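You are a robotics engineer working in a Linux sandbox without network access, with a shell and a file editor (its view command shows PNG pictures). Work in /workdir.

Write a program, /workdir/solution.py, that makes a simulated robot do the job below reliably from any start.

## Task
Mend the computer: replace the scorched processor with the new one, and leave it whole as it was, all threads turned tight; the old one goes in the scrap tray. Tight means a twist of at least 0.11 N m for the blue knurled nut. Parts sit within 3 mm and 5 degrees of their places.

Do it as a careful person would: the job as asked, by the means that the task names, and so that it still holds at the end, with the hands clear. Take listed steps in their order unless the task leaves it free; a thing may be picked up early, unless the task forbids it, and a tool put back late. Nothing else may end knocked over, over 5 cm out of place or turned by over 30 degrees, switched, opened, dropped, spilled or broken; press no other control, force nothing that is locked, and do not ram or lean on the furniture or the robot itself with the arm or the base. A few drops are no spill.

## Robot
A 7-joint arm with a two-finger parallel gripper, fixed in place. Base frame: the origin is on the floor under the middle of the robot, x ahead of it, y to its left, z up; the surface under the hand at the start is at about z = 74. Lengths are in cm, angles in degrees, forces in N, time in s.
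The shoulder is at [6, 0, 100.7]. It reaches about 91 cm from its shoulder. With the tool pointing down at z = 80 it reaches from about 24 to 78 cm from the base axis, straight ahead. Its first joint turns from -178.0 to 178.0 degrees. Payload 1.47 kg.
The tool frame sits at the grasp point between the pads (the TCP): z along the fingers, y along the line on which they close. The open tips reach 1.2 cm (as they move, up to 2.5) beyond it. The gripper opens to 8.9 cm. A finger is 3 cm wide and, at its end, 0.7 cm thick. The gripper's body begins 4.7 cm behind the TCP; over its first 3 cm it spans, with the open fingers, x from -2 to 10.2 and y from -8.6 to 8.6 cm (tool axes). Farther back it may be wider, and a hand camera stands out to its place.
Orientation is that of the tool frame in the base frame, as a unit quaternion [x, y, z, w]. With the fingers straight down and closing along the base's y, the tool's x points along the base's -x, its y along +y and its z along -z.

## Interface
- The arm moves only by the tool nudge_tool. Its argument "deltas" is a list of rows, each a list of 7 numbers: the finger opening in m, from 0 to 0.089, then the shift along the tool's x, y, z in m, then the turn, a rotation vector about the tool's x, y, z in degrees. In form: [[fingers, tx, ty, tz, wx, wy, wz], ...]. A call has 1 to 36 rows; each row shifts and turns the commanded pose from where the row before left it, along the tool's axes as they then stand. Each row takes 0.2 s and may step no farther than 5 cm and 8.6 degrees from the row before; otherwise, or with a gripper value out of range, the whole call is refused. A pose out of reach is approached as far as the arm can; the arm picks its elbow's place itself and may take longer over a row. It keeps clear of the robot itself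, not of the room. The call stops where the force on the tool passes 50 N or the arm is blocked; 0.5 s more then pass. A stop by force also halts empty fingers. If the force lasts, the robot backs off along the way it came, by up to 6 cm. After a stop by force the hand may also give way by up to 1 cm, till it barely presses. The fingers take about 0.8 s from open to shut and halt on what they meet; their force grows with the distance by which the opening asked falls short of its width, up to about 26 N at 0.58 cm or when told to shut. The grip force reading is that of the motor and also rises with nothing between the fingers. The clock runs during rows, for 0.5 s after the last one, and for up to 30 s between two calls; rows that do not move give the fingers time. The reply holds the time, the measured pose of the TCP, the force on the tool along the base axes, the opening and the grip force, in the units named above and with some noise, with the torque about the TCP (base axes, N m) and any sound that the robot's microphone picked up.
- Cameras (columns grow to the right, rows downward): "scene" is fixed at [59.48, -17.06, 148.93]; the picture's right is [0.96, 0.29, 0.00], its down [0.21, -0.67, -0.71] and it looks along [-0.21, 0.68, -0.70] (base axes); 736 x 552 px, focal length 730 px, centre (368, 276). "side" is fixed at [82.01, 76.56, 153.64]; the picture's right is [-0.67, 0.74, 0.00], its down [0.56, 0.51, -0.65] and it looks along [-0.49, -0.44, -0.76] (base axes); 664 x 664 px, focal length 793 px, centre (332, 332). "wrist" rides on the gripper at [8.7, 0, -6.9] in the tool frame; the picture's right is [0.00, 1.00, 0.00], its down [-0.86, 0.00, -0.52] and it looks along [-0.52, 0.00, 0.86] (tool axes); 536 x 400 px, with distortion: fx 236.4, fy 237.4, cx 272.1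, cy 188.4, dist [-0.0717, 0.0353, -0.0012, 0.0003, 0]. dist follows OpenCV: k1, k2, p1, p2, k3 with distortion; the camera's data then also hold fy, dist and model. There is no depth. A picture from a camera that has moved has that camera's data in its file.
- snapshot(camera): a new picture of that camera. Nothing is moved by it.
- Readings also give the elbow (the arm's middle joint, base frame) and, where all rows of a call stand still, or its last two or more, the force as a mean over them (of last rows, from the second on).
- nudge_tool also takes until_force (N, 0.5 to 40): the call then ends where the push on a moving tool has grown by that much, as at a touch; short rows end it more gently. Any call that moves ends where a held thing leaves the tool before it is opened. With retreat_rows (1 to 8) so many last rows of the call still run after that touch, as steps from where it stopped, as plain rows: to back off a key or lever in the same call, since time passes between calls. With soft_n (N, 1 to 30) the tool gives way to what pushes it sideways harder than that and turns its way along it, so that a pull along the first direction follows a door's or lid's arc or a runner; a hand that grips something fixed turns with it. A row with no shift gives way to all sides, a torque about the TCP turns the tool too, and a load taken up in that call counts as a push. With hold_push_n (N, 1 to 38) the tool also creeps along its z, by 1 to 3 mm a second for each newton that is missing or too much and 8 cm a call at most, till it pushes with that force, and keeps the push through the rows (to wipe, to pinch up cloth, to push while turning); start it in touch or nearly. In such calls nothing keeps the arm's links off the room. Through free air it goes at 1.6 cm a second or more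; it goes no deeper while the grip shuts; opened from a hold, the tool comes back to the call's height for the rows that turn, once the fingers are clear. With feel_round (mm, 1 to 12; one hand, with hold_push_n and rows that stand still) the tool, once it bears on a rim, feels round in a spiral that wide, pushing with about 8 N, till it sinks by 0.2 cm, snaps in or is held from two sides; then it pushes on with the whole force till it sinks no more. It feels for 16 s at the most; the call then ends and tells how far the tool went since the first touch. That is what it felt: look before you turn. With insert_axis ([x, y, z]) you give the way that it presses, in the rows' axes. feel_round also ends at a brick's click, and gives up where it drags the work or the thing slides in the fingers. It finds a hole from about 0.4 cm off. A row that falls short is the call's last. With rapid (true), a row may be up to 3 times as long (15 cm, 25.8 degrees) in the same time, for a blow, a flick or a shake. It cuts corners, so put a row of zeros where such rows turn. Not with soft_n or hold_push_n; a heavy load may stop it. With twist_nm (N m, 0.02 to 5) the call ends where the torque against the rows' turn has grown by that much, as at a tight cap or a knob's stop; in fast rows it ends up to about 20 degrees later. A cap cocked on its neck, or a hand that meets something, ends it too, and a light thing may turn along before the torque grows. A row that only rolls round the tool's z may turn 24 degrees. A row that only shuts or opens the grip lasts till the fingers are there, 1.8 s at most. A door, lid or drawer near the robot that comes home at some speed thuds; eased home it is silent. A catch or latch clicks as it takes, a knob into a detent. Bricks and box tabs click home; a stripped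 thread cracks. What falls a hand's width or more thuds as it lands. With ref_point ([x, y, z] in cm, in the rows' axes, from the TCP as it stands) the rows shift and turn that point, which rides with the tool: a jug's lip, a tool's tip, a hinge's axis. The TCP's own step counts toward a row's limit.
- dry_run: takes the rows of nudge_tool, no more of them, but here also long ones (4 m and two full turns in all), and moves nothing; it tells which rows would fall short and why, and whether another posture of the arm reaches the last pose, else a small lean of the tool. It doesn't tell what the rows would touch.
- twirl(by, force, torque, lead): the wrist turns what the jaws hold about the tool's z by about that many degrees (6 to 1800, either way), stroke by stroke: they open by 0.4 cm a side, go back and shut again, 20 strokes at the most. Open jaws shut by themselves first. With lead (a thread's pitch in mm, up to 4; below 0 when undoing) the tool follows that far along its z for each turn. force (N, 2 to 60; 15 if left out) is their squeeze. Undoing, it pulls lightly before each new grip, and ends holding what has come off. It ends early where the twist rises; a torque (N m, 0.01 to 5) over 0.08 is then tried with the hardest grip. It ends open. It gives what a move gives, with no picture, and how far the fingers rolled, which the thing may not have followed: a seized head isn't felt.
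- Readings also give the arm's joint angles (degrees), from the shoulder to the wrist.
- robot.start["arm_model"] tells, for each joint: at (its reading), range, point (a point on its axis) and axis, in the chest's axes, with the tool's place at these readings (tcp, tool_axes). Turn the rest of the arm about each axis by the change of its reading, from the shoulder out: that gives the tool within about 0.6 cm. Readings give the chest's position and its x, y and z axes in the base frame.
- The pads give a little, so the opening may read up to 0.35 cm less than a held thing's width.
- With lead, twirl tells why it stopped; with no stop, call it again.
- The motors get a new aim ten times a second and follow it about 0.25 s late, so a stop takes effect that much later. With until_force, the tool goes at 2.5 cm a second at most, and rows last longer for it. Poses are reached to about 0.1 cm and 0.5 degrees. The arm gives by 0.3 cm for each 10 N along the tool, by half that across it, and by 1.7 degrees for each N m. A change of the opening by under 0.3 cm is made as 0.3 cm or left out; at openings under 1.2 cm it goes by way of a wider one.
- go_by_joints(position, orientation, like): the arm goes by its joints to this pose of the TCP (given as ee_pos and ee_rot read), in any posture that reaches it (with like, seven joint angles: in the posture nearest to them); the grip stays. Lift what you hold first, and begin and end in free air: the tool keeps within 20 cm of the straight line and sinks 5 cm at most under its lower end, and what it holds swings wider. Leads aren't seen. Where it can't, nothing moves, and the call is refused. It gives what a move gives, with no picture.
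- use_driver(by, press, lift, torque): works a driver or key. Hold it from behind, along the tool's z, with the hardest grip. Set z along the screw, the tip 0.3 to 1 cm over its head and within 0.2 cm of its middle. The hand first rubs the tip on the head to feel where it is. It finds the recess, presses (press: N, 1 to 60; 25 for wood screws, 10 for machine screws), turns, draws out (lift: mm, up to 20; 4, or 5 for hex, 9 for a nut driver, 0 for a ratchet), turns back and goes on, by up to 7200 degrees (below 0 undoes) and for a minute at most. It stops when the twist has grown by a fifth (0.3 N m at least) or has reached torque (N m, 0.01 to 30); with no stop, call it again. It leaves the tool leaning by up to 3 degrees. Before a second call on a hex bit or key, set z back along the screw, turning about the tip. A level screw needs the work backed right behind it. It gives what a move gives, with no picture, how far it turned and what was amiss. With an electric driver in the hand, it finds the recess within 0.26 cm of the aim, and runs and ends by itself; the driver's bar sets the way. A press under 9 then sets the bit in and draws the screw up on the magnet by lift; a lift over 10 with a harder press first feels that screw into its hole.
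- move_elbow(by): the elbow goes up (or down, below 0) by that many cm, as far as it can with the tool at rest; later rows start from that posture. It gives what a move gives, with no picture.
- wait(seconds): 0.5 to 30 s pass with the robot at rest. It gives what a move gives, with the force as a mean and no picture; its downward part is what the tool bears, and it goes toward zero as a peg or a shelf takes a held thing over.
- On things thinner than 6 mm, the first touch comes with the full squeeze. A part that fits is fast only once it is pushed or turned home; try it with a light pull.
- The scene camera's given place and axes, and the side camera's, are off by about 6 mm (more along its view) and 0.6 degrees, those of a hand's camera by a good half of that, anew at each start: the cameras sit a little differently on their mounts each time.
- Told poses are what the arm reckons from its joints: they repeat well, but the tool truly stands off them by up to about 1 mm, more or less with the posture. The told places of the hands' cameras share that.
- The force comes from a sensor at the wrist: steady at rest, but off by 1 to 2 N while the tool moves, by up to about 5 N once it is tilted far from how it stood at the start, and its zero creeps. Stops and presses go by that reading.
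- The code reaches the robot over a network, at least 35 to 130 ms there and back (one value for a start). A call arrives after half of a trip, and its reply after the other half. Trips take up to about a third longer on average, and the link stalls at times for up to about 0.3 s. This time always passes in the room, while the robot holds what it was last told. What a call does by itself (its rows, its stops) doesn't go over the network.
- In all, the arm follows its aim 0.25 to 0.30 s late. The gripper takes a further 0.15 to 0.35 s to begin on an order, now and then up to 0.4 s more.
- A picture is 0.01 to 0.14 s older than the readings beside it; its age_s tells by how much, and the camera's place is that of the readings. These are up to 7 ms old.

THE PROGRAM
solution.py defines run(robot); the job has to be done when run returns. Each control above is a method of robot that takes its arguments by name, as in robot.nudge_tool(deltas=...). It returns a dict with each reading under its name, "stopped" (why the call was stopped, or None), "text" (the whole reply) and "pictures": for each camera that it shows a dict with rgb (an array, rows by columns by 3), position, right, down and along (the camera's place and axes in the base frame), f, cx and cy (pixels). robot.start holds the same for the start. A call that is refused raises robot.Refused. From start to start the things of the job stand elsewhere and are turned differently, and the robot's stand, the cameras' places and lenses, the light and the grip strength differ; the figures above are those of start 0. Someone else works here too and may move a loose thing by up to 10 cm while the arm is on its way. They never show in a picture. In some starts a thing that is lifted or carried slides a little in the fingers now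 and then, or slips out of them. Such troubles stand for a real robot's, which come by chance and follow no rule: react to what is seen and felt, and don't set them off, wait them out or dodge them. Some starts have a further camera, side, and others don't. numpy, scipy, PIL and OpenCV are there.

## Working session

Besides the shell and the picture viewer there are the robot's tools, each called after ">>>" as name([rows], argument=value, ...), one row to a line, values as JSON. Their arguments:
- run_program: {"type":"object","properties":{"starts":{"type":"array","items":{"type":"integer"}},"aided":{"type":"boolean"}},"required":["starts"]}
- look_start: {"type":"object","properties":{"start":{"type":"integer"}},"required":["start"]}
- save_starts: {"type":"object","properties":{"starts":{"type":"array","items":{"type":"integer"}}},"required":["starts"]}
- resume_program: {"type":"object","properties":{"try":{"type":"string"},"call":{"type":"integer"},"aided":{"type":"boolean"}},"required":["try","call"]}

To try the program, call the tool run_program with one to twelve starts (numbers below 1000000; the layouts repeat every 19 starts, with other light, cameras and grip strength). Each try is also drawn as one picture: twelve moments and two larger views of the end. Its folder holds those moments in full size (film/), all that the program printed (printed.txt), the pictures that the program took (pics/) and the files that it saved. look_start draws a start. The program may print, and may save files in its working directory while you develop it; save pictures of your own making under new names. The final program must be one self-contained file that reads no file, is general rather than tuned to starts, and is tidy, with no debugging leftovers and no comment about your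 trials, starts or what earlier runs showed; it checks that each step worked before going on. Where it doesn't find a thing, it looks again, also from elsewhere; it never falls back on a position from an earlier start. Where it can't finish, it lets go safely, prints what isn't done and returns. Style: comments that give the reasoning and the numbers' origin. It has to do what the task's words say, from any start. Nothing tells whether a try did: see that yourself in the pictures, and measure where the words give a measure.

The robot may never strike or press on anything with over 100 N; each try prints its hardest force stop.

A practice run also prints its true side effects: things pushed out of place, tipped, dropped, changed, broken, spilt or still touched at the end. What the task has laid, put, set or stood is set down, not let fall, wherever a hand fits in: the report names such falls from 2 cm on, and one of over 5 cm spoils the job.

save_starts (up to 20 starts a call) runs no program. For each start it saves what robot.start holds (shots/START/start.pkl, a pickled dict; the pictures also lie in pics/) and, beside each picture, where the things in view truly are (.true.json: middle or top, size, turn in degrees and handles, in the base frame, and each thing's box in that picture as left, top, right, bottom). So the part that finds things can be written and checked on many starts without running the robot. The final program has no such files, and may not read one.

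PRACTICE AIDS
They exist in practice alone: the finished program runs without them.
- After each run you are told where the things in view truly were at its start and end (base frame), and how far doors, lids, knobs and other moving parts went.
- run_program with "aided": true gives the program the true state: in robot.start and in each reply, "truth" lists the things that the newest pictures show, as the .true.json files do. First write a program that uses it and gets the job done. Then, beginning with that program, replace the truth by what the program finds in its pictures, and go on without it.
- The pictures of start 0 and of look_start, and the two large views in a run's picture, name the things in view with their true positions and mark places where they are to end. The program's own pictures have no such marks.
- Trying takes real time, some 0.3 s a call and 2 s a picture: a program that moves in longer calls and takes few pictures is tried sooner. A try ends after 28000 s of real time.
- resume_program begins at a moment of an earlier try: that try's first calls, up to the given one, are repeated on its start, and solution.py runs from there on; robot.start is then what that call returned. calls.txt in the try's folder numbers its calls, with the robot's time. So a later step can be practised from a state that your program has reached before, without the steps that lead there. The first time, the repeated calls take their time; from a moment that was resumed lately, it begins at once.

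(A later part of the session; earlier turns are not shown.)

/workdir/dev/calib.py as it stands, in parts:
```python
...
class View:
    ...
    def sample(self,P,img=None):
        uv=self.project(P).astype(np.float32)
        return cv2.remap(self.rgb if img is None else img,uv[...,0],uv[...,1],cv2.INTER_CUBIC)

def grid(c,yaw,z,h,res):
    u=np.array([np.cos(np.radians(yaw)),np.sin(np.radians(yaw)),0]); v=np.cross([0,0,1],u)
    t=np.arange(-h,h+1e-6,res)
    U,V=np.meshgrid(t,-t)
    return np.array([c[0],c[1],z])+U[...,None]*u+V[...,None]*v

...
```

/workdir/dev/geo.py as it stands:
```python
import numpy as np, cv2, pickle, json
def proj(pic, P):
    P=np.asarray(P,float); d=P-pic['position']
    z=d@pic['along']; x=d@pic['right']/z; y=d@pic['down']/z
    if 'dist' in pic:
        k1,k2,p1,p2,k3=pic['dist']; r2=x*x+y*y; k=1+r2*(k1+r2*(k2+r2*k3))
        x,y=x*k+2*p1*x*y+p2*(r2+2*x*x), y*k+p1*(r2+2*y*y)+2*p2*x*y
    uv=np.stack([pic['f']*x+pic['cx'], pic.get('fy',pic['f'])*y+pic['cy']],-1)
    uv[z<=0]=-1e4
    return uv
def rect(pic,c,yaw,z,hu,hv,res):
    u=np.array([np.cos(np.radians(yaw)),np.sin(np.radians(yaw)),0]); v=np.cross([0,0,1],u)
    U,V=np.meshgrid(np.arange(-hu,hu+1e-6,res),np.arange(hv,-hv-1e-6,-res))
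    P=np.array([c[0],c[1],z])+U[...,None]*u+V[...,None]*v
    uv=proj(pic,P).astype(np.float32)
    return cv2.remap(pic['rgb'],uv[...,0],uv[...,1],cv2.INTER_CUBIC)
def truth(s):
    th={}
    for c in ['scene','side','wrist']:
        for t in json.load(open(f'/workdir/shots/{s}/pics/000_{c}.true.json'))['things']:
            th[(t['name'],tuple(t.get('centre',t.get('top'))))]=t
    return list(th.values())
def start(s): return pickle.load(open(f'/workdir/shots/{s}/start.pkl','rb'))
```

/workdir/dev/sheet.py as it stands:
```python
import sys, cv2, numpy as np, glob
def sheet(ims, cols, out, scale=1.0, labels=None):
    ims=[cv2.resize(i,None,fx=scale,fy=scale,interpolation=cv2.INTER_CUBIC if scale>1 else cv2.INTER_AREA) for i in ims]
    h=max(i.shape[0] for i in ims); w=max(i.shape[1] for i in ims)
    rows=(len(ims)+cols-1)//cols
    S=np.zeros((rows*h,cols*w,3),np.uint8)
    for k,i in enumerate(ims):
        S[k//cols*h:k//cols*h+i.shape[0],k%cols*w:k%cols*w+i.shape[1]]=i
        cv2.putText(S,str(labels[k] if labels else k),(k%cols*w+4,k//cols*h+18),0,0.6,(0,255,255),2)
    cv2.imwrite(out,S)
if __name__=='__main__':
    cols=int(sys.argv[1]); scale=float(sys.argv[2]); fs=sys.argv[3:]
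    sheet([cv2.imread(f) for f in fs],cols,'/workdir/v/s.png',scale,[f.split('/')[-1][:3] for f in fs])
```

View /workdir/v/s.png

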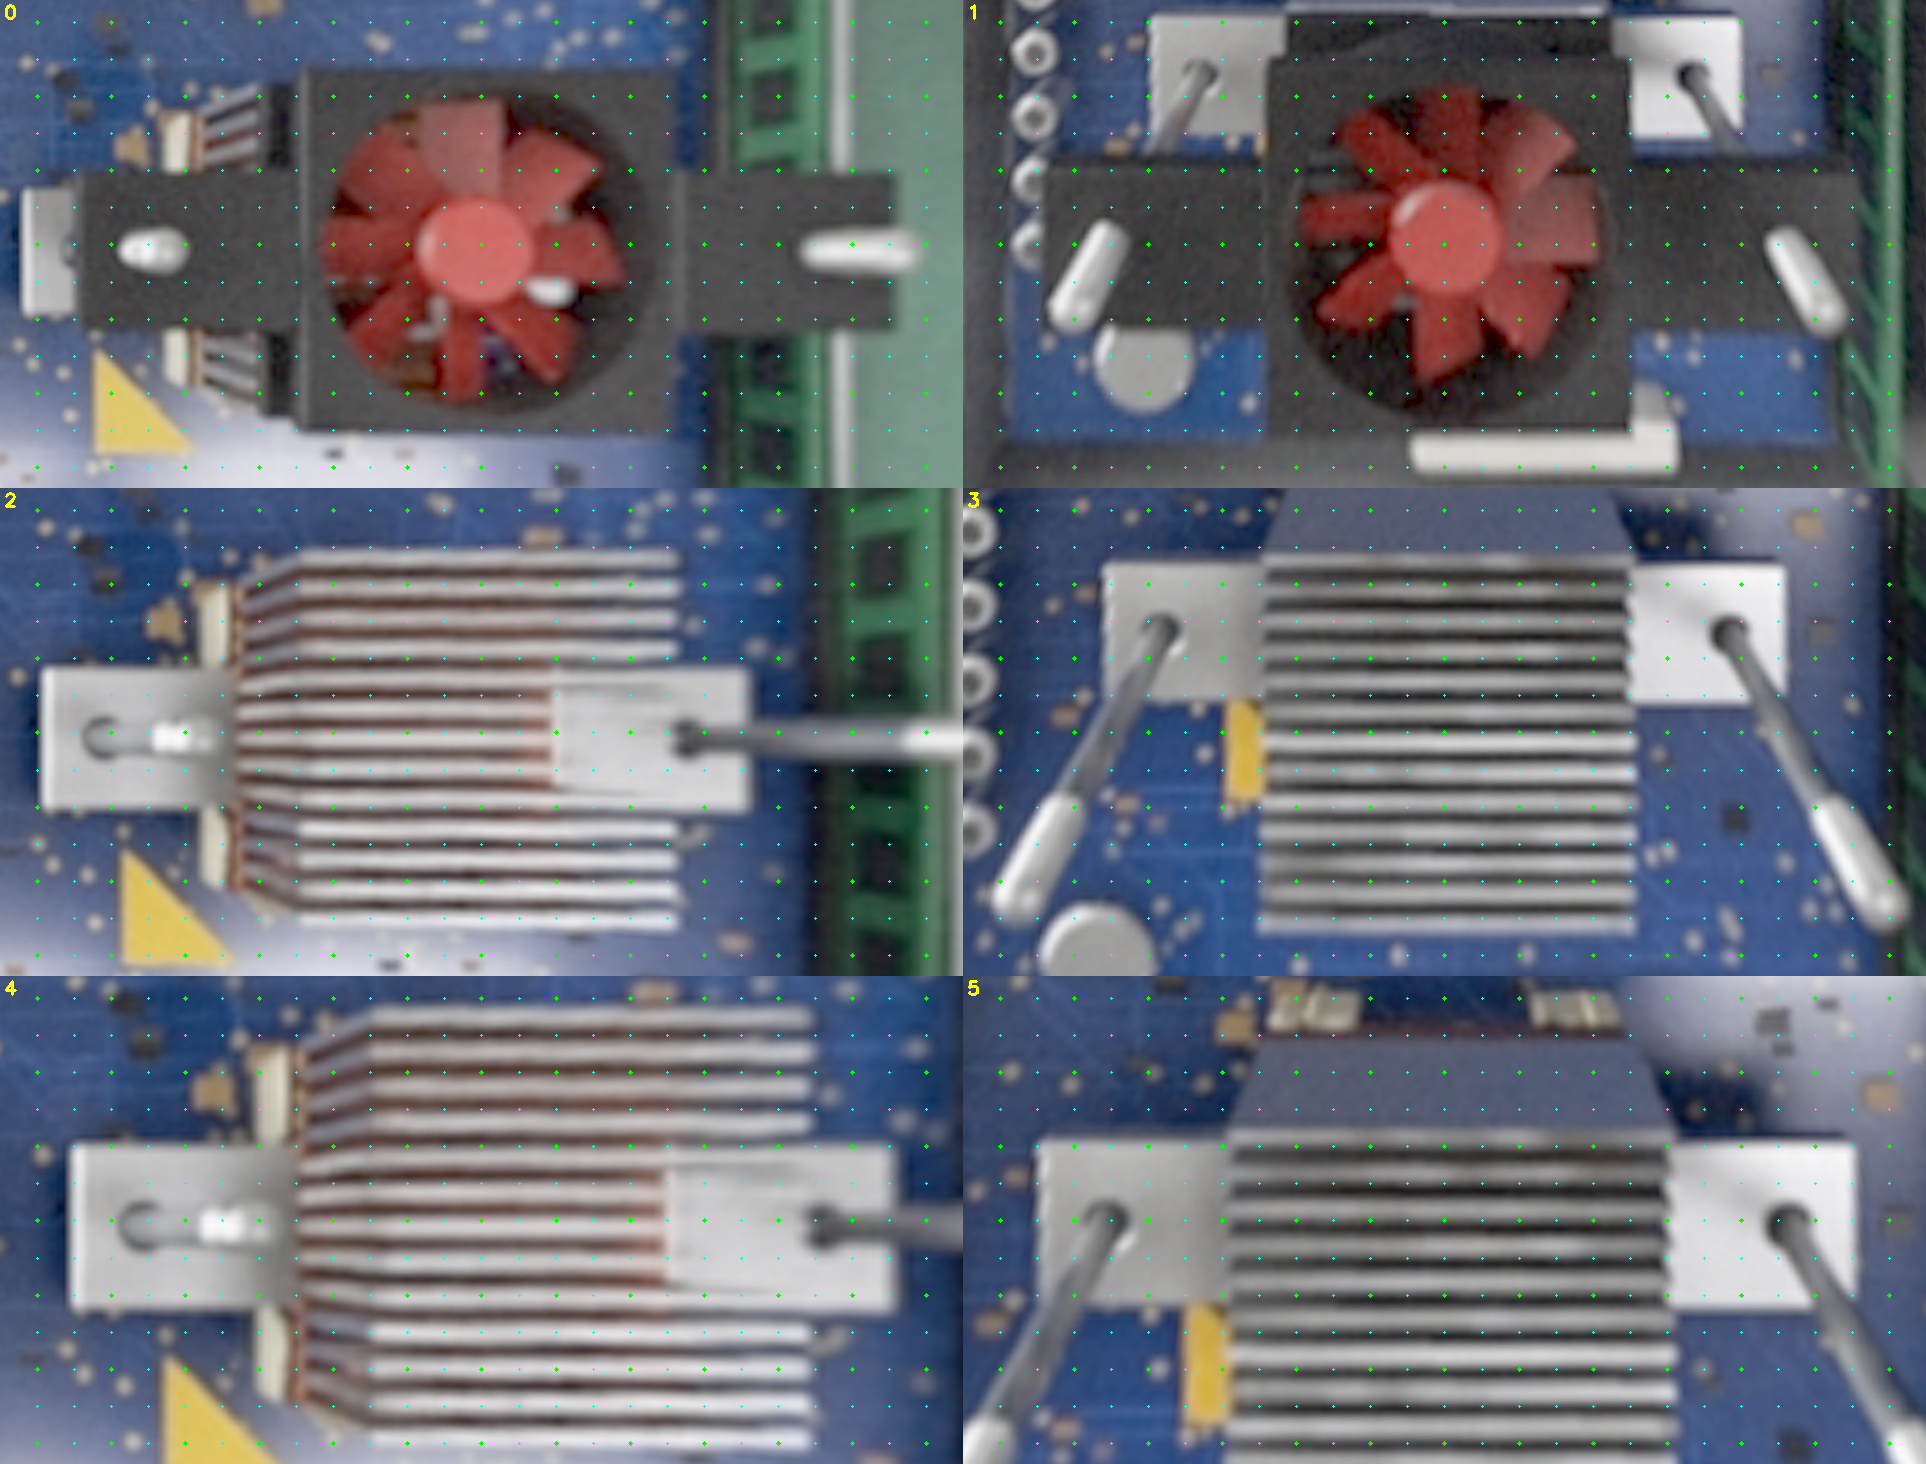

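```bash
cd /workdir/dev; cat > t4.py <<'EOF'
from calib import *
from sheet import sheet
import glob
from geo import truth
np.set_printoptions(suppress=True,precision=2,linewidth=170)
fix=pickle.load(open('fix0.pkl','rb'))
S=pickle.load(open('/workdir/runs/006_start0/shots.pkl','rb'))
ims=[]
res=0.03
for i in (29,31):
    im=View(S[i]['pic'],fix).sample(grid((40.72,40.6),-45,75.6,12,res))[...,::-1].copy()
    for k in np.arange(-12,12.1,1):
        for l in np.arange(-12,12.1,1): cv2.circle(im,(int(round((k+12)/res)),int(round((l+12)/res))),2 if k%5==0 and l%5==0 else 1,(0,0,255) if k%5==0 and l%5==0 else (255,255,0),-1)
    ims.append(im)
sheet(ims,2,'/workdir/v/s.png')
def ab(c):
    c=np.log(np.median(c.reshape(-1,3),0)+10.); return '%5.2f %5.2f %3d'%(c[0]-c[1],c[2]-c[1],np.exp(c.max())-10)
print('mat | board | nut near c0 | nut far c0 | nut near c2 | hub | fan black | yellow | pink | lid | tray')
for d in sorted(glob.glob('/workdir/runs/008*')):
    S={s['tag']:View(s['pic']) for s in pickle.load(open(d+'/shots.pkl','rb'))}
    T={t['name']:t for t in truth(int(d.split('start')[-1]))}
    def at(tag,name,x,y,z,h=0.15):
        t=T[name]; yaw=t['yaw']; u=np.array([np.cos(np.radians(yaw)),np.sin(np.radians(yaw))]); v=np.array([-u[1],u[0]])
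        return ab(S[tag].sample(grid(np.array(t.get('centre',t.get('top'))[:2])+x*u+y*v,yaw,z,h,0.05)))
    f='processor fan'; n='new processor'
    print(' | '.join([at('c2',f,0,-14,74,1),at('c0',f,4,-6,75.6,1),at('c0',f,4.6,0.8,83.75),at('c0',f,-4.6,0.8,83.75),at('c2',f,-4.6,0.8,83.75),at('c2',f,0,0,82),at('c0',f,-2.8,0,82.2),at('c2',f,-3.5,-3.5,75.6),at('cpu low',n,-3.3,2,74.6),at('cpu low',n,1,0,76.35),at('tray','scrap tray',0,0,74.4,1)]))
EOF
python3 t4.py
```

```text
mat | board | nut near c0 | nut far c0 | nut near c2 | hub | fan black | yellow | pink | lid | tray
-0.40 -0.19 108 | -0.39  0.59 123 | -0.62  0.69 141 | -0.53  0.51 247 | -0.61  0.61  75 |  1.04 -0.08 168 |  0.03  0.03  21 |  0.15 -0.53 174 |  0.58  0.15 166 |  0.05 -0.12 139 |  0.85 -0.12 174
-0.34 -0.23 109 | -0.31  0.49 112 | -0.58  0.62 128 | -0.41  0.38 228 |  0.10 -0.02 103 |  1.19 -0.16 170 |  0.05 -0.05  12 |  0.01  0.06 109 |  0.62  0.08 191 |  0.06 -0.09 178 |  0.85 -0.15 137
-0.38 -0.26 132 | -0.34  0.53 114 | -0.57  0.61 146 | -0.31  0.20 254 | -0.13  0.38  94 |  0.97 -0.13 141 |  0.08 -0.04  14 | -0.03  0.26  91 |  0.52  0.09 247 |  0.11 -0.19 157 |  0.98 -0.19 171
-0.40 -0.26 117 | -0.33  0.49 111 | -0.60  0.62 129 | -0.30  0.07 149 | -0.68  0.61  91 |  1.11 -0.19 165 |  0.00  0.00  12 |  0.21 -0.78 222 |  0.57  0.07 161 |  0.07 -0.20 145 |  0.91 -0.21 149
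-0.41 -0.12 144 | -0.38  0.63 149 | -0.66  0.72 160 | -0.45  0.37 221 | -0.65  0.63  80 |  0.93 -0.04 196 |  0.00  0.12  16 |  0.11 -0.52 221 |  0.54  0.19 180 | -0.01 -0.03 184 |  0.79 -0.07 154
-0.38 -0.17 146 | -0.34  0.58 146 | -0.65  0.69 165 | -0.54  0.49 253 | -0.62  0.63  84 |  1.03 -0.08 213 |  0.00  0.04  16 |  0.18 -0.89 254 |  0.58  0.17 193 |  0.04 -0.11 156 |  0.83 -0.11 174
-0.38 -0.23  93 | -0.32  0.53  90 | -0.62  0.63 118 | -0.42  0.32 235 | -0.64  0.56  60 |  1.08 -0.13 134 |  0.06  0.00   7 |  0.25 -1.19 191 |  0.58  0.11 144 |  0.04 -0.18  88 |  0.83 -0.17  94
-0.43 -0.09  95 | -0.42  0.69 105 | -0.66  0.75 108 | -0.54  0.54 181 | -0.69  0.73  64 |  0.99  0.02 144 | -0.04  0.12  17 | -0.04  0.08 114 |  0.55  0.24 135 | -0.01 -0.01 132 |  0.80  0.00 141
-0.36 -0.21 116 | -0.30  0.55 117 | -0.63  0.66 134 | -0.48  0.50 185 | -0.60  0.59  66 |  1.08 -0.12 178 |  0.33  0.00   7 |  0.22 -0.98 211 |  0.60  0.12 183 |  0.07 -0.13 174 |  0.86 -0.14 174
-0.37 -0.24 103 | -0.41  0.59  91 | -0.59  0.64  58 | -0.36  0.33 232 | -0.41  0.52  66 |  1.19 -0.16 171 |  0.05 -0.05   9 |  0.29 -1.20 225 |  0.64  0.08 166 |  0.09 -0.15  91 |  0.89 -0.15 132
-0.39 -0.16  75 | -0.45  0.66  91 | -0.61  0.68 111 | -0.44  0.45 234 |  0.00  0.44  49 |  0.97 -0.05  93 |  0.00  0.07   5 |  0.26 -0.92 165 |  0.58  0.18 146 |  0.04 -0.07  91 |  0.85 -0.08 112
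-0.34 -0.19  93 | -0.36  0.59 109 | -0.60  0.66 109 | -0.39  0.52 178 | -0.62  0.59  56 |  0.98 -0.07 149 |  0.05  0.00  12 |  0.22 -0.82 182 |  0.66  0.14 149 |  0.07 -0.10 146 |  0.83 -0.10 142
```

View /workdir/v/s.png

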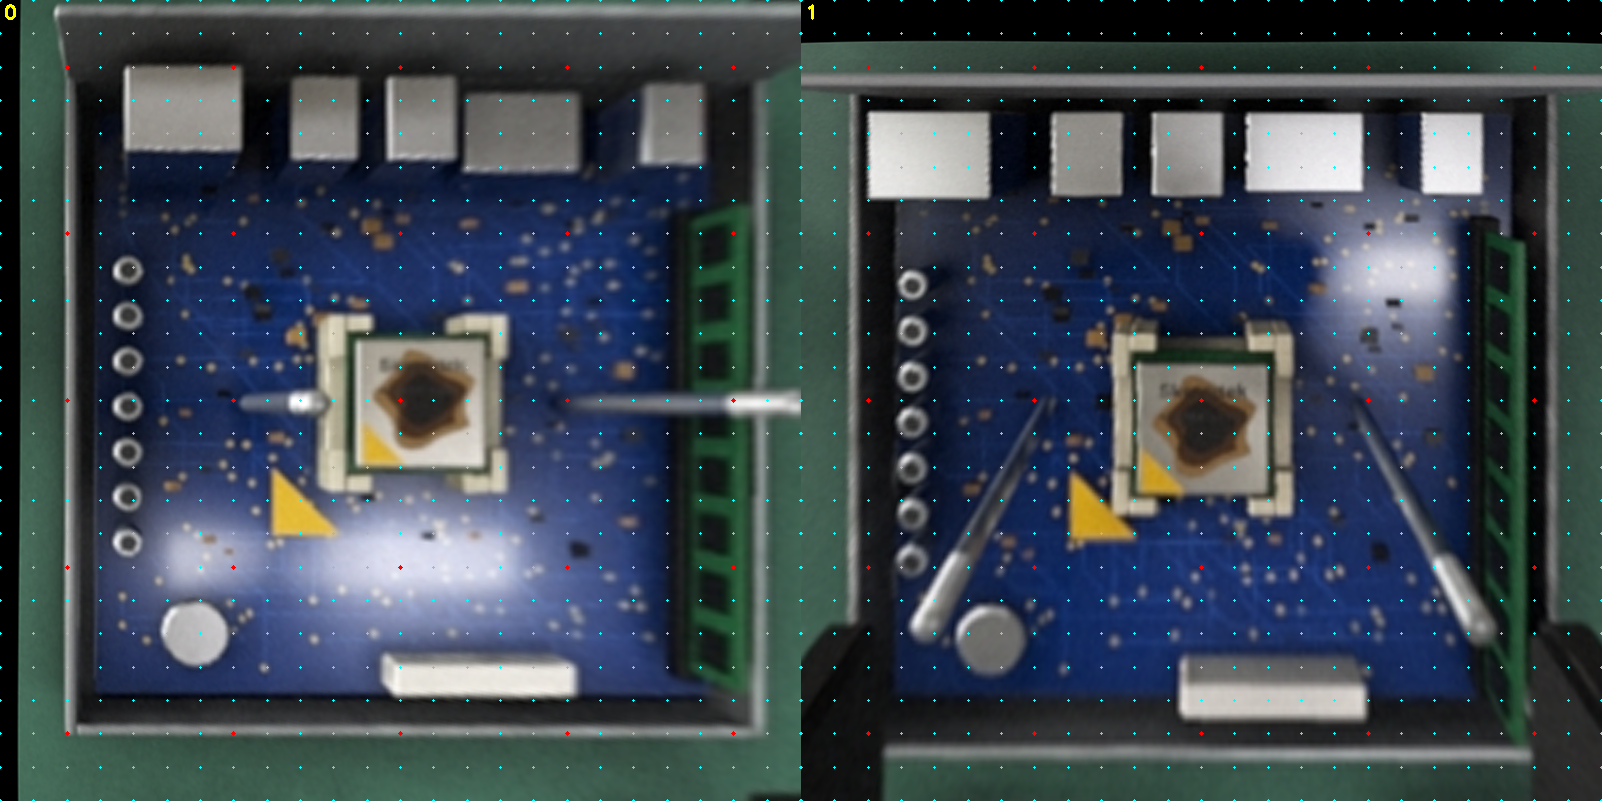

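```bash
cd /workdir; ls; ls dev runs; cat dev/lib0.py; cat dev/calib.py
```

```text
dev
pics
runs
shots
solution.py
start0
v
dev:
calib.py
e1.py
e2.py
e3.py
e4.py
e5.py
e6.py
fix0.pkl
geo.py
lib0.py
multi.py
sheet.py
show.py
t1.py
t2.py
t3.py
t4.py

runs:
002_start0
003_start0
004_start0
005_start0
006_start0
007_start0
008_start1
008_start10
008_start12
008_start13
008_start16
008_start17
008_start2
008_start5
008_start6
008_start7
008_start8
008_start9
import numpy as np, cv2, pickle, json
from scipy.spatial.transform import Rotation as Rot

def down(psi):
    c, s = np.cos(np.radians(psi)), np.sin(np.radians(psi))
    return np.array([[c, s, 0], [s, -c, 0], [0, 0, -1.0]])
def wrap(a): return (a + 180) % 360 - 180

class Arm:
    def __init__(self, robot):
        self.robot = robot
        self.r = robot.start
        self.grip = self.r['grip_width']
        self.shots = []
    @property
    def p(self): return np.array(self.r['ee_pos'], float)
    @property
    def R(self): return Rot.from_quat(self.r['ee_rot']).as_matrix()
    @property
    def F(self): return np.array(self.r['ft_force'], float)
    @property
    def psi(self):
        R=self.R; h=np.degrees(np.arctan2(R[1,0],R[0,0]))
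        ref=np.degrees(np.arctan2(self.p[1],self.p[0]-6))-self.r['joint angles'][6]
        return ref+wrap(h-ref)
    def show(self, tag=''):
        r=self.r; R=self.R
        print(tag, 't', r['time_s'], r['ee_pos'], 'psi %.1f'%self.psi, np.round(np.degrees(R[:2,2]),1), 'F', r['ft_force'], 'T', r['wrist_torque'], 'w', r['grip_width'], r['grasp_force'], 'j', r['joint angles'][0],r['joint angles'][-1], r['stopped'] or '')
    def extra(self):
        print([l for l in self.r['text'].split('\n') if not any(l.startswith(s) for s in ('time','ee_','ft_','wrist','gr','joint','elbow','chest'))])
    def raw(self, rr, **kw):
        self.r = self.robot.nudge_tool(deltas=[[float(x) for x in r] for r in rr], **kw)
    def move(self, p, psi=None, grip=None, step=4.0, turn=7.0, hold=0, lean_to=0, **kw):
        if grip is not None: self.grip = min(grip, 8.9)
        p=np.array(p,float); p0,R0,h0=self.p,self.R,self.psi
        if psi is None: psi=h0
        lean=Rot.from_matrix(down(h0).T@R0).as_rotvec()
        L=np.radians([0,lean_to,0])
        n=int(max(1,np.ceil(np.linalg.norm(p-p0)/step),np.ceil((abs(psi-h0)+np.degrees(np.linalg.norm(L-lean)))/turn)))
        rows=[];Rk=R0
        for k in range(1,n+1):
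            Rn=down(h0+(psi-h0)*k/n)@Rot.from_rotvec(lean*(1-k/n)+L*k/n).as_matrix()
            rows.append([self.grip/100,*(Rk.T@(p-p0)/n/100),*np.degrees(Rot.from_matrix(Rk.T@Rn).as_rotvec())]); Rk=Rn
        rows+=[[self.grip/100,0,0,0,0,0,0]]*hold
        for k in range(0, len(rows), 36):
            self.raw(rows[k:k+36], **kw)
            if self.r['stopped']: break
    def shift(self, d, n=1, hold=0, **kw):
        d=self.R.T@np.array(d,float)/100/n
        self.raw([[self.grip/100,*d,0,0,0]]*n+[[self.grip/100,0,0,0,0,0,0]]*hold, **kw)
    def fingers(self, w, n=1):
        self.grip = w
        self.raw([[w/100,0,0,0,0,0,0]]*n)
    def snap(self, cam='wrist', tag=''):
        s = self.s = self.robot.snapshot(camera=cam)
        self.shots.append(dict(tag=tag, cam=cam, pic=s['pictures'][cam], p=self.p, R=self.R, w=self.r['grip_width'], truth=s.get('truth')))
        return s['pictures'][cam]
    def dump(self):
        pickle.dump(self.shots, open('shots.pkl', 'wb'))

def things(r, name):
    t = r['truth']
    if isinstance(t, dict): t = t['things']
    return [x for x in t if x['name'] == name]
import numpy as np, cv2, pickle
from scipy.spatial.transform import Rotation as Rot
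from scipy.optimize import least_squares

class View:
    def __init__(self, pic, fix=np.zeros(6)):
        self.pic=pic; self.rgb=pic['rgb']
        A=np.array([pic['right'],pic['down'],pic['along']],float).T
        U,_,Vt=np.linalg.svd(A); A=U@Vt
        self.A=A@Rot.from_rotvec(np.radians(fix[3:6])).as_matrix()
        self.c=np.array(pic['position'],float)+A@fix[:3]
        s=1+(fix[6] if len(fix)>6 else 0)
        self.K=np.array([[pic['f']*s,0,pic['cx']+(fix[7] if len(fix)>7 else 0)],[0,pic.get('fy',pic['f'])*s,pic['cy']+(fix[8] if len(fix)>7 else 0)],[0,0,1.]])
        self.dist=np.array(pic.get('dist',np.zeros(5)),float)
    def project(self,P):
        d=(np.asarray(P,float)-self.c)@self.A
        z=np.maximum(d[...,2],1e-3); x=d[...,0]/z; y=d[...,1]/z
        k1,k2,p1,p2,k3=self.dist; r2=np.minimum(x*x+y*y,4); k=1+r2*(k1+r2*(k2+r2*k3))
        x,y=x*k+2*p1*x*y+p2*(r2+2*x*x), y*k+p1*(r2+2*y*y)+2*p2*x*y
        return np.stack([self.K[0,0]*x+self.K[0,2],self.K[1,1]*y+self.K[1,2]],-1)
    def rays(self,uv):
        n=cv2.undistortPointsIter(np.asarray(uv,float).reshape(-1,1,2),self.K,self.dist,None,None,(3,20,1e-6)).reshape(-1,2)
        return np.c_[n,np.ones(len(n))]@self.A.T
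    def hit(self,uv,z):
        d=self.rays(uv); return self.c+d*((z-self.c[2])/d[:,2])[:,None]
    def sample(self,P,img=None):
        uv=self.project(P).astype(np.float32)
        return cv2.remap(self.rgb if img is None else img,uv[...,0],uv[...,1],cv2.INTER_CUBIC)

def grid(c,yaw,z,h,res):
    u=np.array([np.cos(np.radians(yaw)),np.sin(np.radians(yaw)),0]); v=np.cross([0,0,1],u)
    t=np.arange(-h,h+1e-6,res)
    U,V=np.meshgrid(t,-t)
    return np.array([c[0],c[1],z])+U[...,None]*u+V[...,None]*v

def calibrate(pics,c,yaw,zb,free=(0,1,2,3,4,5),verbose=True,zs=0.01):
    zb0=zb; fix=np.zeros(9); res=0.06
    for it,reach in enumerate((20,6,4)):
        G=grid(c,yaw,zb,10,res)
        V=[View(p,fix) for p in pics]
        maps=[]
        for v in V:
            g=np.log(v.sample(G)[...,0].astype(np.float32)+25)
            maps.append(cv2.GaussianBlur(g,(0,0),1.0)-cv2.GaussianBlur(g,(0,0),4))
        M=[]; h=14
        for i in range(len(V)):
          for j in range(i):
            for y in range(h+reach,G.shape[0]-h-reach,14):
                for x in range(h+reach,G.shape[1]-h-reach,14):
                    T=maps[i][y-h:y+h+1,x-h:x+h+1]
                    if T.std()<0.01: continue
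                    S=cv2.matchTemplate(maps[j][y-h-reach:y+h+reach+1,x-h-reach:x+h+reach+1],T,cv2.TM_CCOEFF_NORMED)
                    _,m,_,(a,b)=cv2.minMaxLoc(S)
                    if m<0.75 or min(a,b)==0 or max(a,b)==2*reach: continue
                    H=np.array([[S[b,a-1]+S[b,a+1]-2*m,(S[b+1,a+1]+S[b-1,a-1]-S[b+1,a-1]-S[b-1,a+1])/4],[0,S[b-1,a]+S[b+1,a]-2*m]]); H[1,0]=H[0,1]
                    if np.linalg.eigvalsh(H).max()>-0.04: continue
                    d=-np.linalg.solve(H,[(S[b,a+1]-S[b,a-1])/2,(S[b+1,a]-S[b-1,a])/2])+[a-reach,b-reach]
                    Q=G[y,x]+d[0]*(G[0,1]-G[0,0])+d[1]*(G[1,0]-G[0,0])
                    M.append((i,j,*V[i].project(G[y,x]),*V[j].project(Q)))
        M=np.array(M); I=M[:,0].astype(int); J=M[:,1].astype(int)
        def resid(q,prior=True):
            f=np.zeros(9); f[list(free)]=q[:-1]
            W=[View(p,f) for p in pics]; A=np.zeros((len(M),3)); B=A.copy()
            for k,w in enumerate(W):
                if (I==k).any(): A[I==k]=w.hit(M[I==k,2:4],q[-1])
                if (J==k).any(): B[J==k]=w.hit(M[J==k,4:6],q[-1])
            r=((A-B)[:,:2]/0.05).ravel()
            r=np.sign(r)*np.sqrt(np.log1p((r/(2 if it==0 else 1))**2))*(2 if it==0 else 1) if prior else r
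            return np.r_[r*0.3,f[:3]/0.3,f[3:6]/0.4,(q[-1]-zb0)/zs] if prior else r.reshape(-1,2)*0.05
        s=least_squares(resid,np.r_[fix[list(free)],zb],diff_step=None)
        fix[list(free)]=s.x[:-1]; zb=s.x[-1]
        r=resid(s.x,False)
        if verbose: print(len(M),np.round(fix,3),round(zb,3),'med',np.median(np.linalg.norm(r,axis=1)).round(4))
    if verbose:
        for i in range(len(V)):
            print(' '.join('%6.3f,%6.3f(%3d)'%(*np.median(r[(I==i)&(J==j)],0),((I==i)&(J==j)).sum()) if ((I==i)&(J==j)).any() else '     -      ' for j in range(i)))
    return fix,zb
if __name__=='__main__':
    S=pickle.load(open('/workdir/runs/003_start0/shots.pkl','rb'))
    W=[s for s in S if s['cam']=='wrist']
    pics=[W[i]['pic'] for i in (0,1,2,9,10,11)]
    calibrate(pics,(40.66,40.66),-45,74.9)
    calibrate(pics,(40.66,40.66),-45,74.9,free=range(9))
```

```bash
cd /workdir; cat dev/e5.py; echo ------; cat dev/e6.py; echo -----; cat dev/geo.py; cat dev/show.py; cat dev/multi.py; ls dev/e*.py
```

```text
def run(robot):
    a = Arm(robot)
    c = np.array([40.72,40.60]); yaw = -45
    u = np.array([np.cos(np.radians(yaw)), np.sin(np.radians(yaw)), 0]); v = np.cross([0,0,1], u)
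    def P(x, y, z): return np.array([c[0], c[1], z]) + x*u + y*v
    psi = yaw + 180
    def touch(tag, d=1.0, f=3):
        a.shift([0,0,-d],n=int(d/0.05),until_force=f); a.raw([[a.grip/100,0,0,0,0,0,0]]*3); a.show(tag)
    a.move(P(0,0,88),psi,grip=2.0); a.move(P(0,0,80.0),psi,step=2,hold=2); a.show('above'); a.snap(tag='w2 above'); a.snap('side')
    touch('top of cpu w2'); a.shift([0,0,0.6]); a.fingers(4.5); a.move(P(0,0,79.8),psi,hold=2)
    touch('posts w4.5'); a.snap(tag='on posts')
    a.move(P(0,0,82),psi,hold=1); a.fingers(6.0); a.move(P(0,0,79),psi,hold=1); a.snap(tag='outside'); touch('board w6',1.6)
    a.move(P(0,0,81),psi,step=1); a.fingers(4.8)
    # lean: camera side up
    L=15; t=np.radians(L); R=down(psi)@Rot.from_rotvec([0,t,0]).as_matrix(); print(R.round(2))
    corner=np.array([-1.5,0,2.385])
    def T(x,z): return P(x,0,z)-R@corner
    a.move(T(0.85,78.5),psi,lean_to=L,hold=2); a.show('lean'); a.snap(tag='lean'); a.snap('side'); a.snap('scene')
    a.move(T(0.85,77.0),psi,lean_to=L,hold=2,step=0.5,until_force=4); a.show('lean2'); 
    touch('lean touch',1.2); print('corner',a.p+a.R@np.array([-1.5,0,2.29]),P(0.85,0,0)); a.snap(tag='lean touch'); a.snap('side')
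    a.shift([0,0,0.15],hold=2); a.fingers(3.0); a.show('grip'); a.snap(tag='grip')
    a.shift([0,0,1],n=5,hold=2); a.show('lift'); a.snap(tag='lift'); print(things(a.s,'scorched processor'))
    a.shift([0,0,7],n=4,hold=2); a.show('lift'); a.snap(tag='lift'); print(things(a.s,'scorched processor')); a.snap('side')
    a.dump()
------
def run(robot):
    a = Arm(robot)
    fan = things(robot.start, 'processor fan')[0]
    cpu = things(robot.start, 'new processor')[0]
    tray = things(robot.start, 'scrap tray')[0]
    c = np.array(fan['centre']); yaw = fan['yaw']
    u = np.array([np.cos(np.radians(yaw)), np.sin(np.radians(yaw)), 0]); v = np.cross([0,0,1], u)
    def P(x, y, z): return np.array([c[0], c[1], z]) + x*u + y*v
    psi = yaw + 180
    az=np.degrees(np.arctan2(c[1],c[0]-6))
    a.move(P(0,0,101), az+90, hold=2, turn=8); a.show('high'); a.snap(tag='high')
    a.move(P(0,0,89), psi-180, hold=2, turn=8); a.show('v'); a.snap(tag='c0')
    a.move(P(0,0,91), psi-90, hold=2, turn=8); a.show('v'); a.snap(tag='c1')
    a.move(P(0,0,89), psi, hold=2, turn=8); a.show('v'); a.snap(tag='c2')
    t=np.array(tray['top']); t[2]=92
    a.move(t, psi, hold=2); a.show('tray'); a.snap(tag='tray')
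    t=np.array(cpu['centre']); t[2]=92
    a.move(t, psi, hold=2); a.show('cpu'); a.snap(tag='cpu high')
    t[2]=82.5
    a.move(t, cpu['yaw']+180, hold=2, lean_to=15, grip=5.5); a.show('cpu'); a.snap(tag='cpu low')
    a.dump()
-----
import numpy as np, cv2, pickle, json
def proj(pic, P):
    P=np.asarray(P,float); d=P-pic['position']
    z=d@pic['along']; x=d@pic['right']/z; y=d@pic['down']/z
    if 'dist' in pic:
        k1,k2,p1,p2,k3=pic['dist']; r2=x*x+y*y; k=1+r2*(k1+r2*(k2+r2*k3))
        x,y=x*k+2*p1*x*y+p2*(r2+2*x*x), y*k+p1*(r2+2*y*y)+2*p2*x*y
    uv=np.stack([pic['f']*x+pic['cx'], pic.get('fy',pic['f'])*y+pic['cy']],-1)
    uv[z<=0]=-1e4
    return uv
def rect(pic,c,yaw,z,hu,hv,res):
    u=np.array([np.cos(np.radians(yaw)),np.sin(np.radians(yaw)),0]); v=np.cross([0,0,1],u)
    U,V=np.meshgrid(np.arange(-hu,hu+1e-6,res),np.arange(hv,-hv-1e-6,-res))
    P=np.array([c[0],c[1],z])+U[...,None]*u+V[...,None]*v
    uv=proj(pic,P).astype(np.float32)
    return cv2.remap(pic['rgb'],uv[...,0],uv[...,1],cv2.INTER_CUBIC)
def truth(s):
    th={}
    for c in ['scene','side','wrist']:
        for t in json.load(open(f'/workdir/shots/{s}/pics/000_{c}.true.json'))['things']:
            th[(t['name'],tuple(t.get('centre',t.get('top'))))]=t
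    return list(th.values())
def start(s): return pickle.load(open(f'/workdir/shots/{s}/start.pkl','rb'))
import sys,pickle,cv2
from sheet import sheet
S=pickle.load(open(f'/workdir/runs/{sys.argv[1]}/shots.pkl','rb'))
if len(sys.argv)<3:
    print([(i,s['cam'][0],s['tag']) for i,s in enumerate(S)]); sys.exit()
idx=eval(sys.argv[2]); cols=int(sys.argv[3]); sc=float(sys.argv[4]); crop=eval(sys.argv[5]) if len(sys.argv)>5 else (0,0,9999,9999)
sheet([S[i]['pic']['rgb'][crop[1]:crop[3],crop[0]:crop[2],::-1].copy() for i in idx],cols,'/workdir/v/s.png',sc,[f"{i} {S[i]['tag']}" for i in idx])
import sys,pickle,glob
from sheet import sheet
pat,tags,cols,sc=sys.argv[1],sys.argv[2].split(','),int(sys.argv[3]),float(sys.argv[4]); crop=eval(sys.argv[5]) if len(sys.argv)>5 else (0,0,9999,9999)
ims=[];lab=[]
for d in sorted(glob.glob(f'/workdir/runs/{pat}')):
    for s in pickle.load(open(d+'/shots.pkl','rb')):
        if s['tag'] in tags: ims.append(s['pic']['rgb'][crop[1]:crop[3],crop[0]:crop[2],::-1].copy()); lab.append(d.split('start')[-1]+' '+s['tag'])
sheet(ims,cols,'/workdir/v/s.png',sc,lab)
dev/e1.py
dev/e2.py
dev/e3.py
dev/e4.py
dev/e5.py
dev/e6.py
```

```bash
cd /workdir; cat dev/e4.py; cat dev/sheet.py; cd dev; python show.py 006_start0; python show.py 006_start0 "[0,8,12,18,22,29]" 3 1.0
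```

```text
def run(robot):
    a = Arm(robot)
    c = np.array([40.72,40.62]); yaw = -45
    u = np.array([np.cos(np.radians(yaw)), np.sin(np.radians(yaw)), 0]); v = np.cross([0,0,1], u)
    def P(x, y, z): return np.array([c[0], c[1], z]) + x*u + y*v
    psi = yaw + 180
    a.grip=2.0
    def park(x,y,z,w,tag):
        a.move(P(x,y,a.p[2]),psi); a.move(P(x,y,z+1),psi,hold=2); a.snap(tag=tag+' low')
        a.shift([0,0,-2],n=14,until_force=4); a.show('touch'); a.extra()
        a.fingers(w); a.show('open'); a.snap(tag=tag+' set'); a.shift([0,0,8],n=2,hold=2); a.snap(tag=tag+' above')
        a.move(P(x,y,92),psi)
    a.shift([0,0,1.5],n=3,hold=2); a.show('lift'); a.snap(tag='nut up')
    a.shift([0,0,4],n=1,hold=2); a.snap(tag='nut up2')
    park(-22,-16.5,76.8,4,'nutA')
    a.move(P(4.6,0,92),psi,grip=3.6); a.move(P(4.6,0,85.0), psi, step=2, hold=3); a.show('at')
    for k in range(14):
        a.raw([[.036,0,0,0,0,0,24]]*10)
        a.fingers(2.0)
        a.raw([[.02,0,0,-0.00053/10,0,0,-24]]*10); a.show('turn')
        if k>=9:
            z=a.p[2]; a.shift([0,0,0.2],hold=2); a.show('pull')
            if a.F[2]>-1.5: break
            a.shift([0,0,-0.2])
        a.fingers(3.6)
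    a.shift([0,0,1.5],n=3,hold=2); a.show('lift'); a.shift([0,0,4])
    park(-16,-16.5,76.8,4,'nutB')
    a.move(P(0,0,90),psi,grip=8.9,hold=2); a.snap(tag='fan on')
    a.move(P(0,0,87),psi-90,hold=2); a.snap(tag='fan on'); a.snap('side')
    a.move(P(0,0,87),psi,grip=6.2)
    a.move(P(0,0,83.0),psi,step=1,hold=2); a.show('at'); a.snap(tag='fan open')
    a.fingers(4.3); a.show('grip'); a.snap(tag='fan held')
    a.shift([0,0,3],n=10,hold=2); a.show('lift'); a.snap(tag='fan up'); a.snap('side')
    a.shift([0,0,4]); 
    park(-6,-16.5,76.6,6.2,'fan')
    a.move(P(0,0,90),psi,grip=8.9,hold=2); a.snap(tag='block on')
    a.move(P(0,0,87),psi-90,hold=2); a.snap(tag='block on'); a.snap('side')
    a.move(P(0,0,87),psi,grip=6.2)
    a.move(P(0,0,81.0),psi,step=1,hold=2); a.show('at'); a.snap(tag='block open')
    a.fingers(4.3); a.show('grip'); a.snap(tag='block held')
    a.shift([0,0,3],n=10,hold=2); a.show('lift'); a.snap(tag='block up')
    a.shift([0,0,4.5],n=10,hold=2); a.show('lift'); a.snap(tag='block up'); a.snap('side')
    a.shift([0,0,3]); 
    park(9,-16.5,78.0,6.2,'block')
    a.move(P(0,0,90),psi,grip=8.9,hold=2); a.snap(tag='old')
    a.move(P(0,0,86),psi,hold=2); a.snap(tag='old')
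    a.move(P(0,0,86),psi-90,hold=2); a.snap(tag='old'); a.snap('side'); a.snap('scene')
    for t in a.s['truth']: print(t)
    a.dump()
import sys, cv2, numpy as np, glob
def sheet(ims, cols, out, scale=1.0, labels=None):
    ims=[cv2.resize(i,None,fx=scale,fy=scale,interpolation=cv2.INTER_CUBIC if scale>1 else cv2.INTER_AREA) for i in ims]
    h=max(i.shape[0] for i in ims); w=max(i.shape[1] for i in ims)
    rows=(len(ims)+cols-1)//cols
    S=np.zeros((rows*h,cols*w,3),np.uint8)
    for k,i in enumerate(ims):
        S[k//cols*h:k//cols*h+i.shape[0],k%cols*w:k%cols*w+i.shape[1]]=i
        cv2.putText(S,str(labels[k] if labels else k),(k%cols*w+4,k//cols*h+18),0,0.6,(0,255,255),2)
    cv2.imwrite(out,S)
if __name__=='__main__':
    cols=int(sys.argv[1]); scale=float(sys.argv[2]); fs=sys.argv[3:]
    sheet([cv2.imread(f) for f in fs],cols,'/workdir/v/s.png',scale,[f.split('/')[-1][:3] for f in fs])
[(0, 'w', 'nut up'), (1, 'w', 'nut up2'), (2, 'w', 'nutA low'), (3, 'w', 'nutA set'), (4, 'w', 'nutA above'), (5, 'w', 'nutB low'), (6, 'w', 'nutB set'), (7, 'w', 'nutB above'), (8, 'w', 'fan on'), (9, 'w', 'fan on'), (10, 's', ''), (11, 'w', 'fan open'), (12, 'w', 'fan held'), (13, 'w', 'fan up'), (14, 's', ''), (15, 'w', 'fan low'), (16, 'w', 'fan set'), (17, 'w', 'fan above'), (18, 'w', 'block on'), (19, 'w', 'block on'), (20, 's', ''), (21, 'w', 'block open'), (22, 'w', 'block held'), (23, 'w', 'block up'), (24, 'w', 'block up'), (25, 's', ''), (26, 'w', 'block low'), (27, 'w', 'block set'), (28, 'w', 'block above'), (29, 'w', 'old'), (30, 'w', 'old'), (31, 'w', 'old'), (32, 's', ''), (33, 's', '')]
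```

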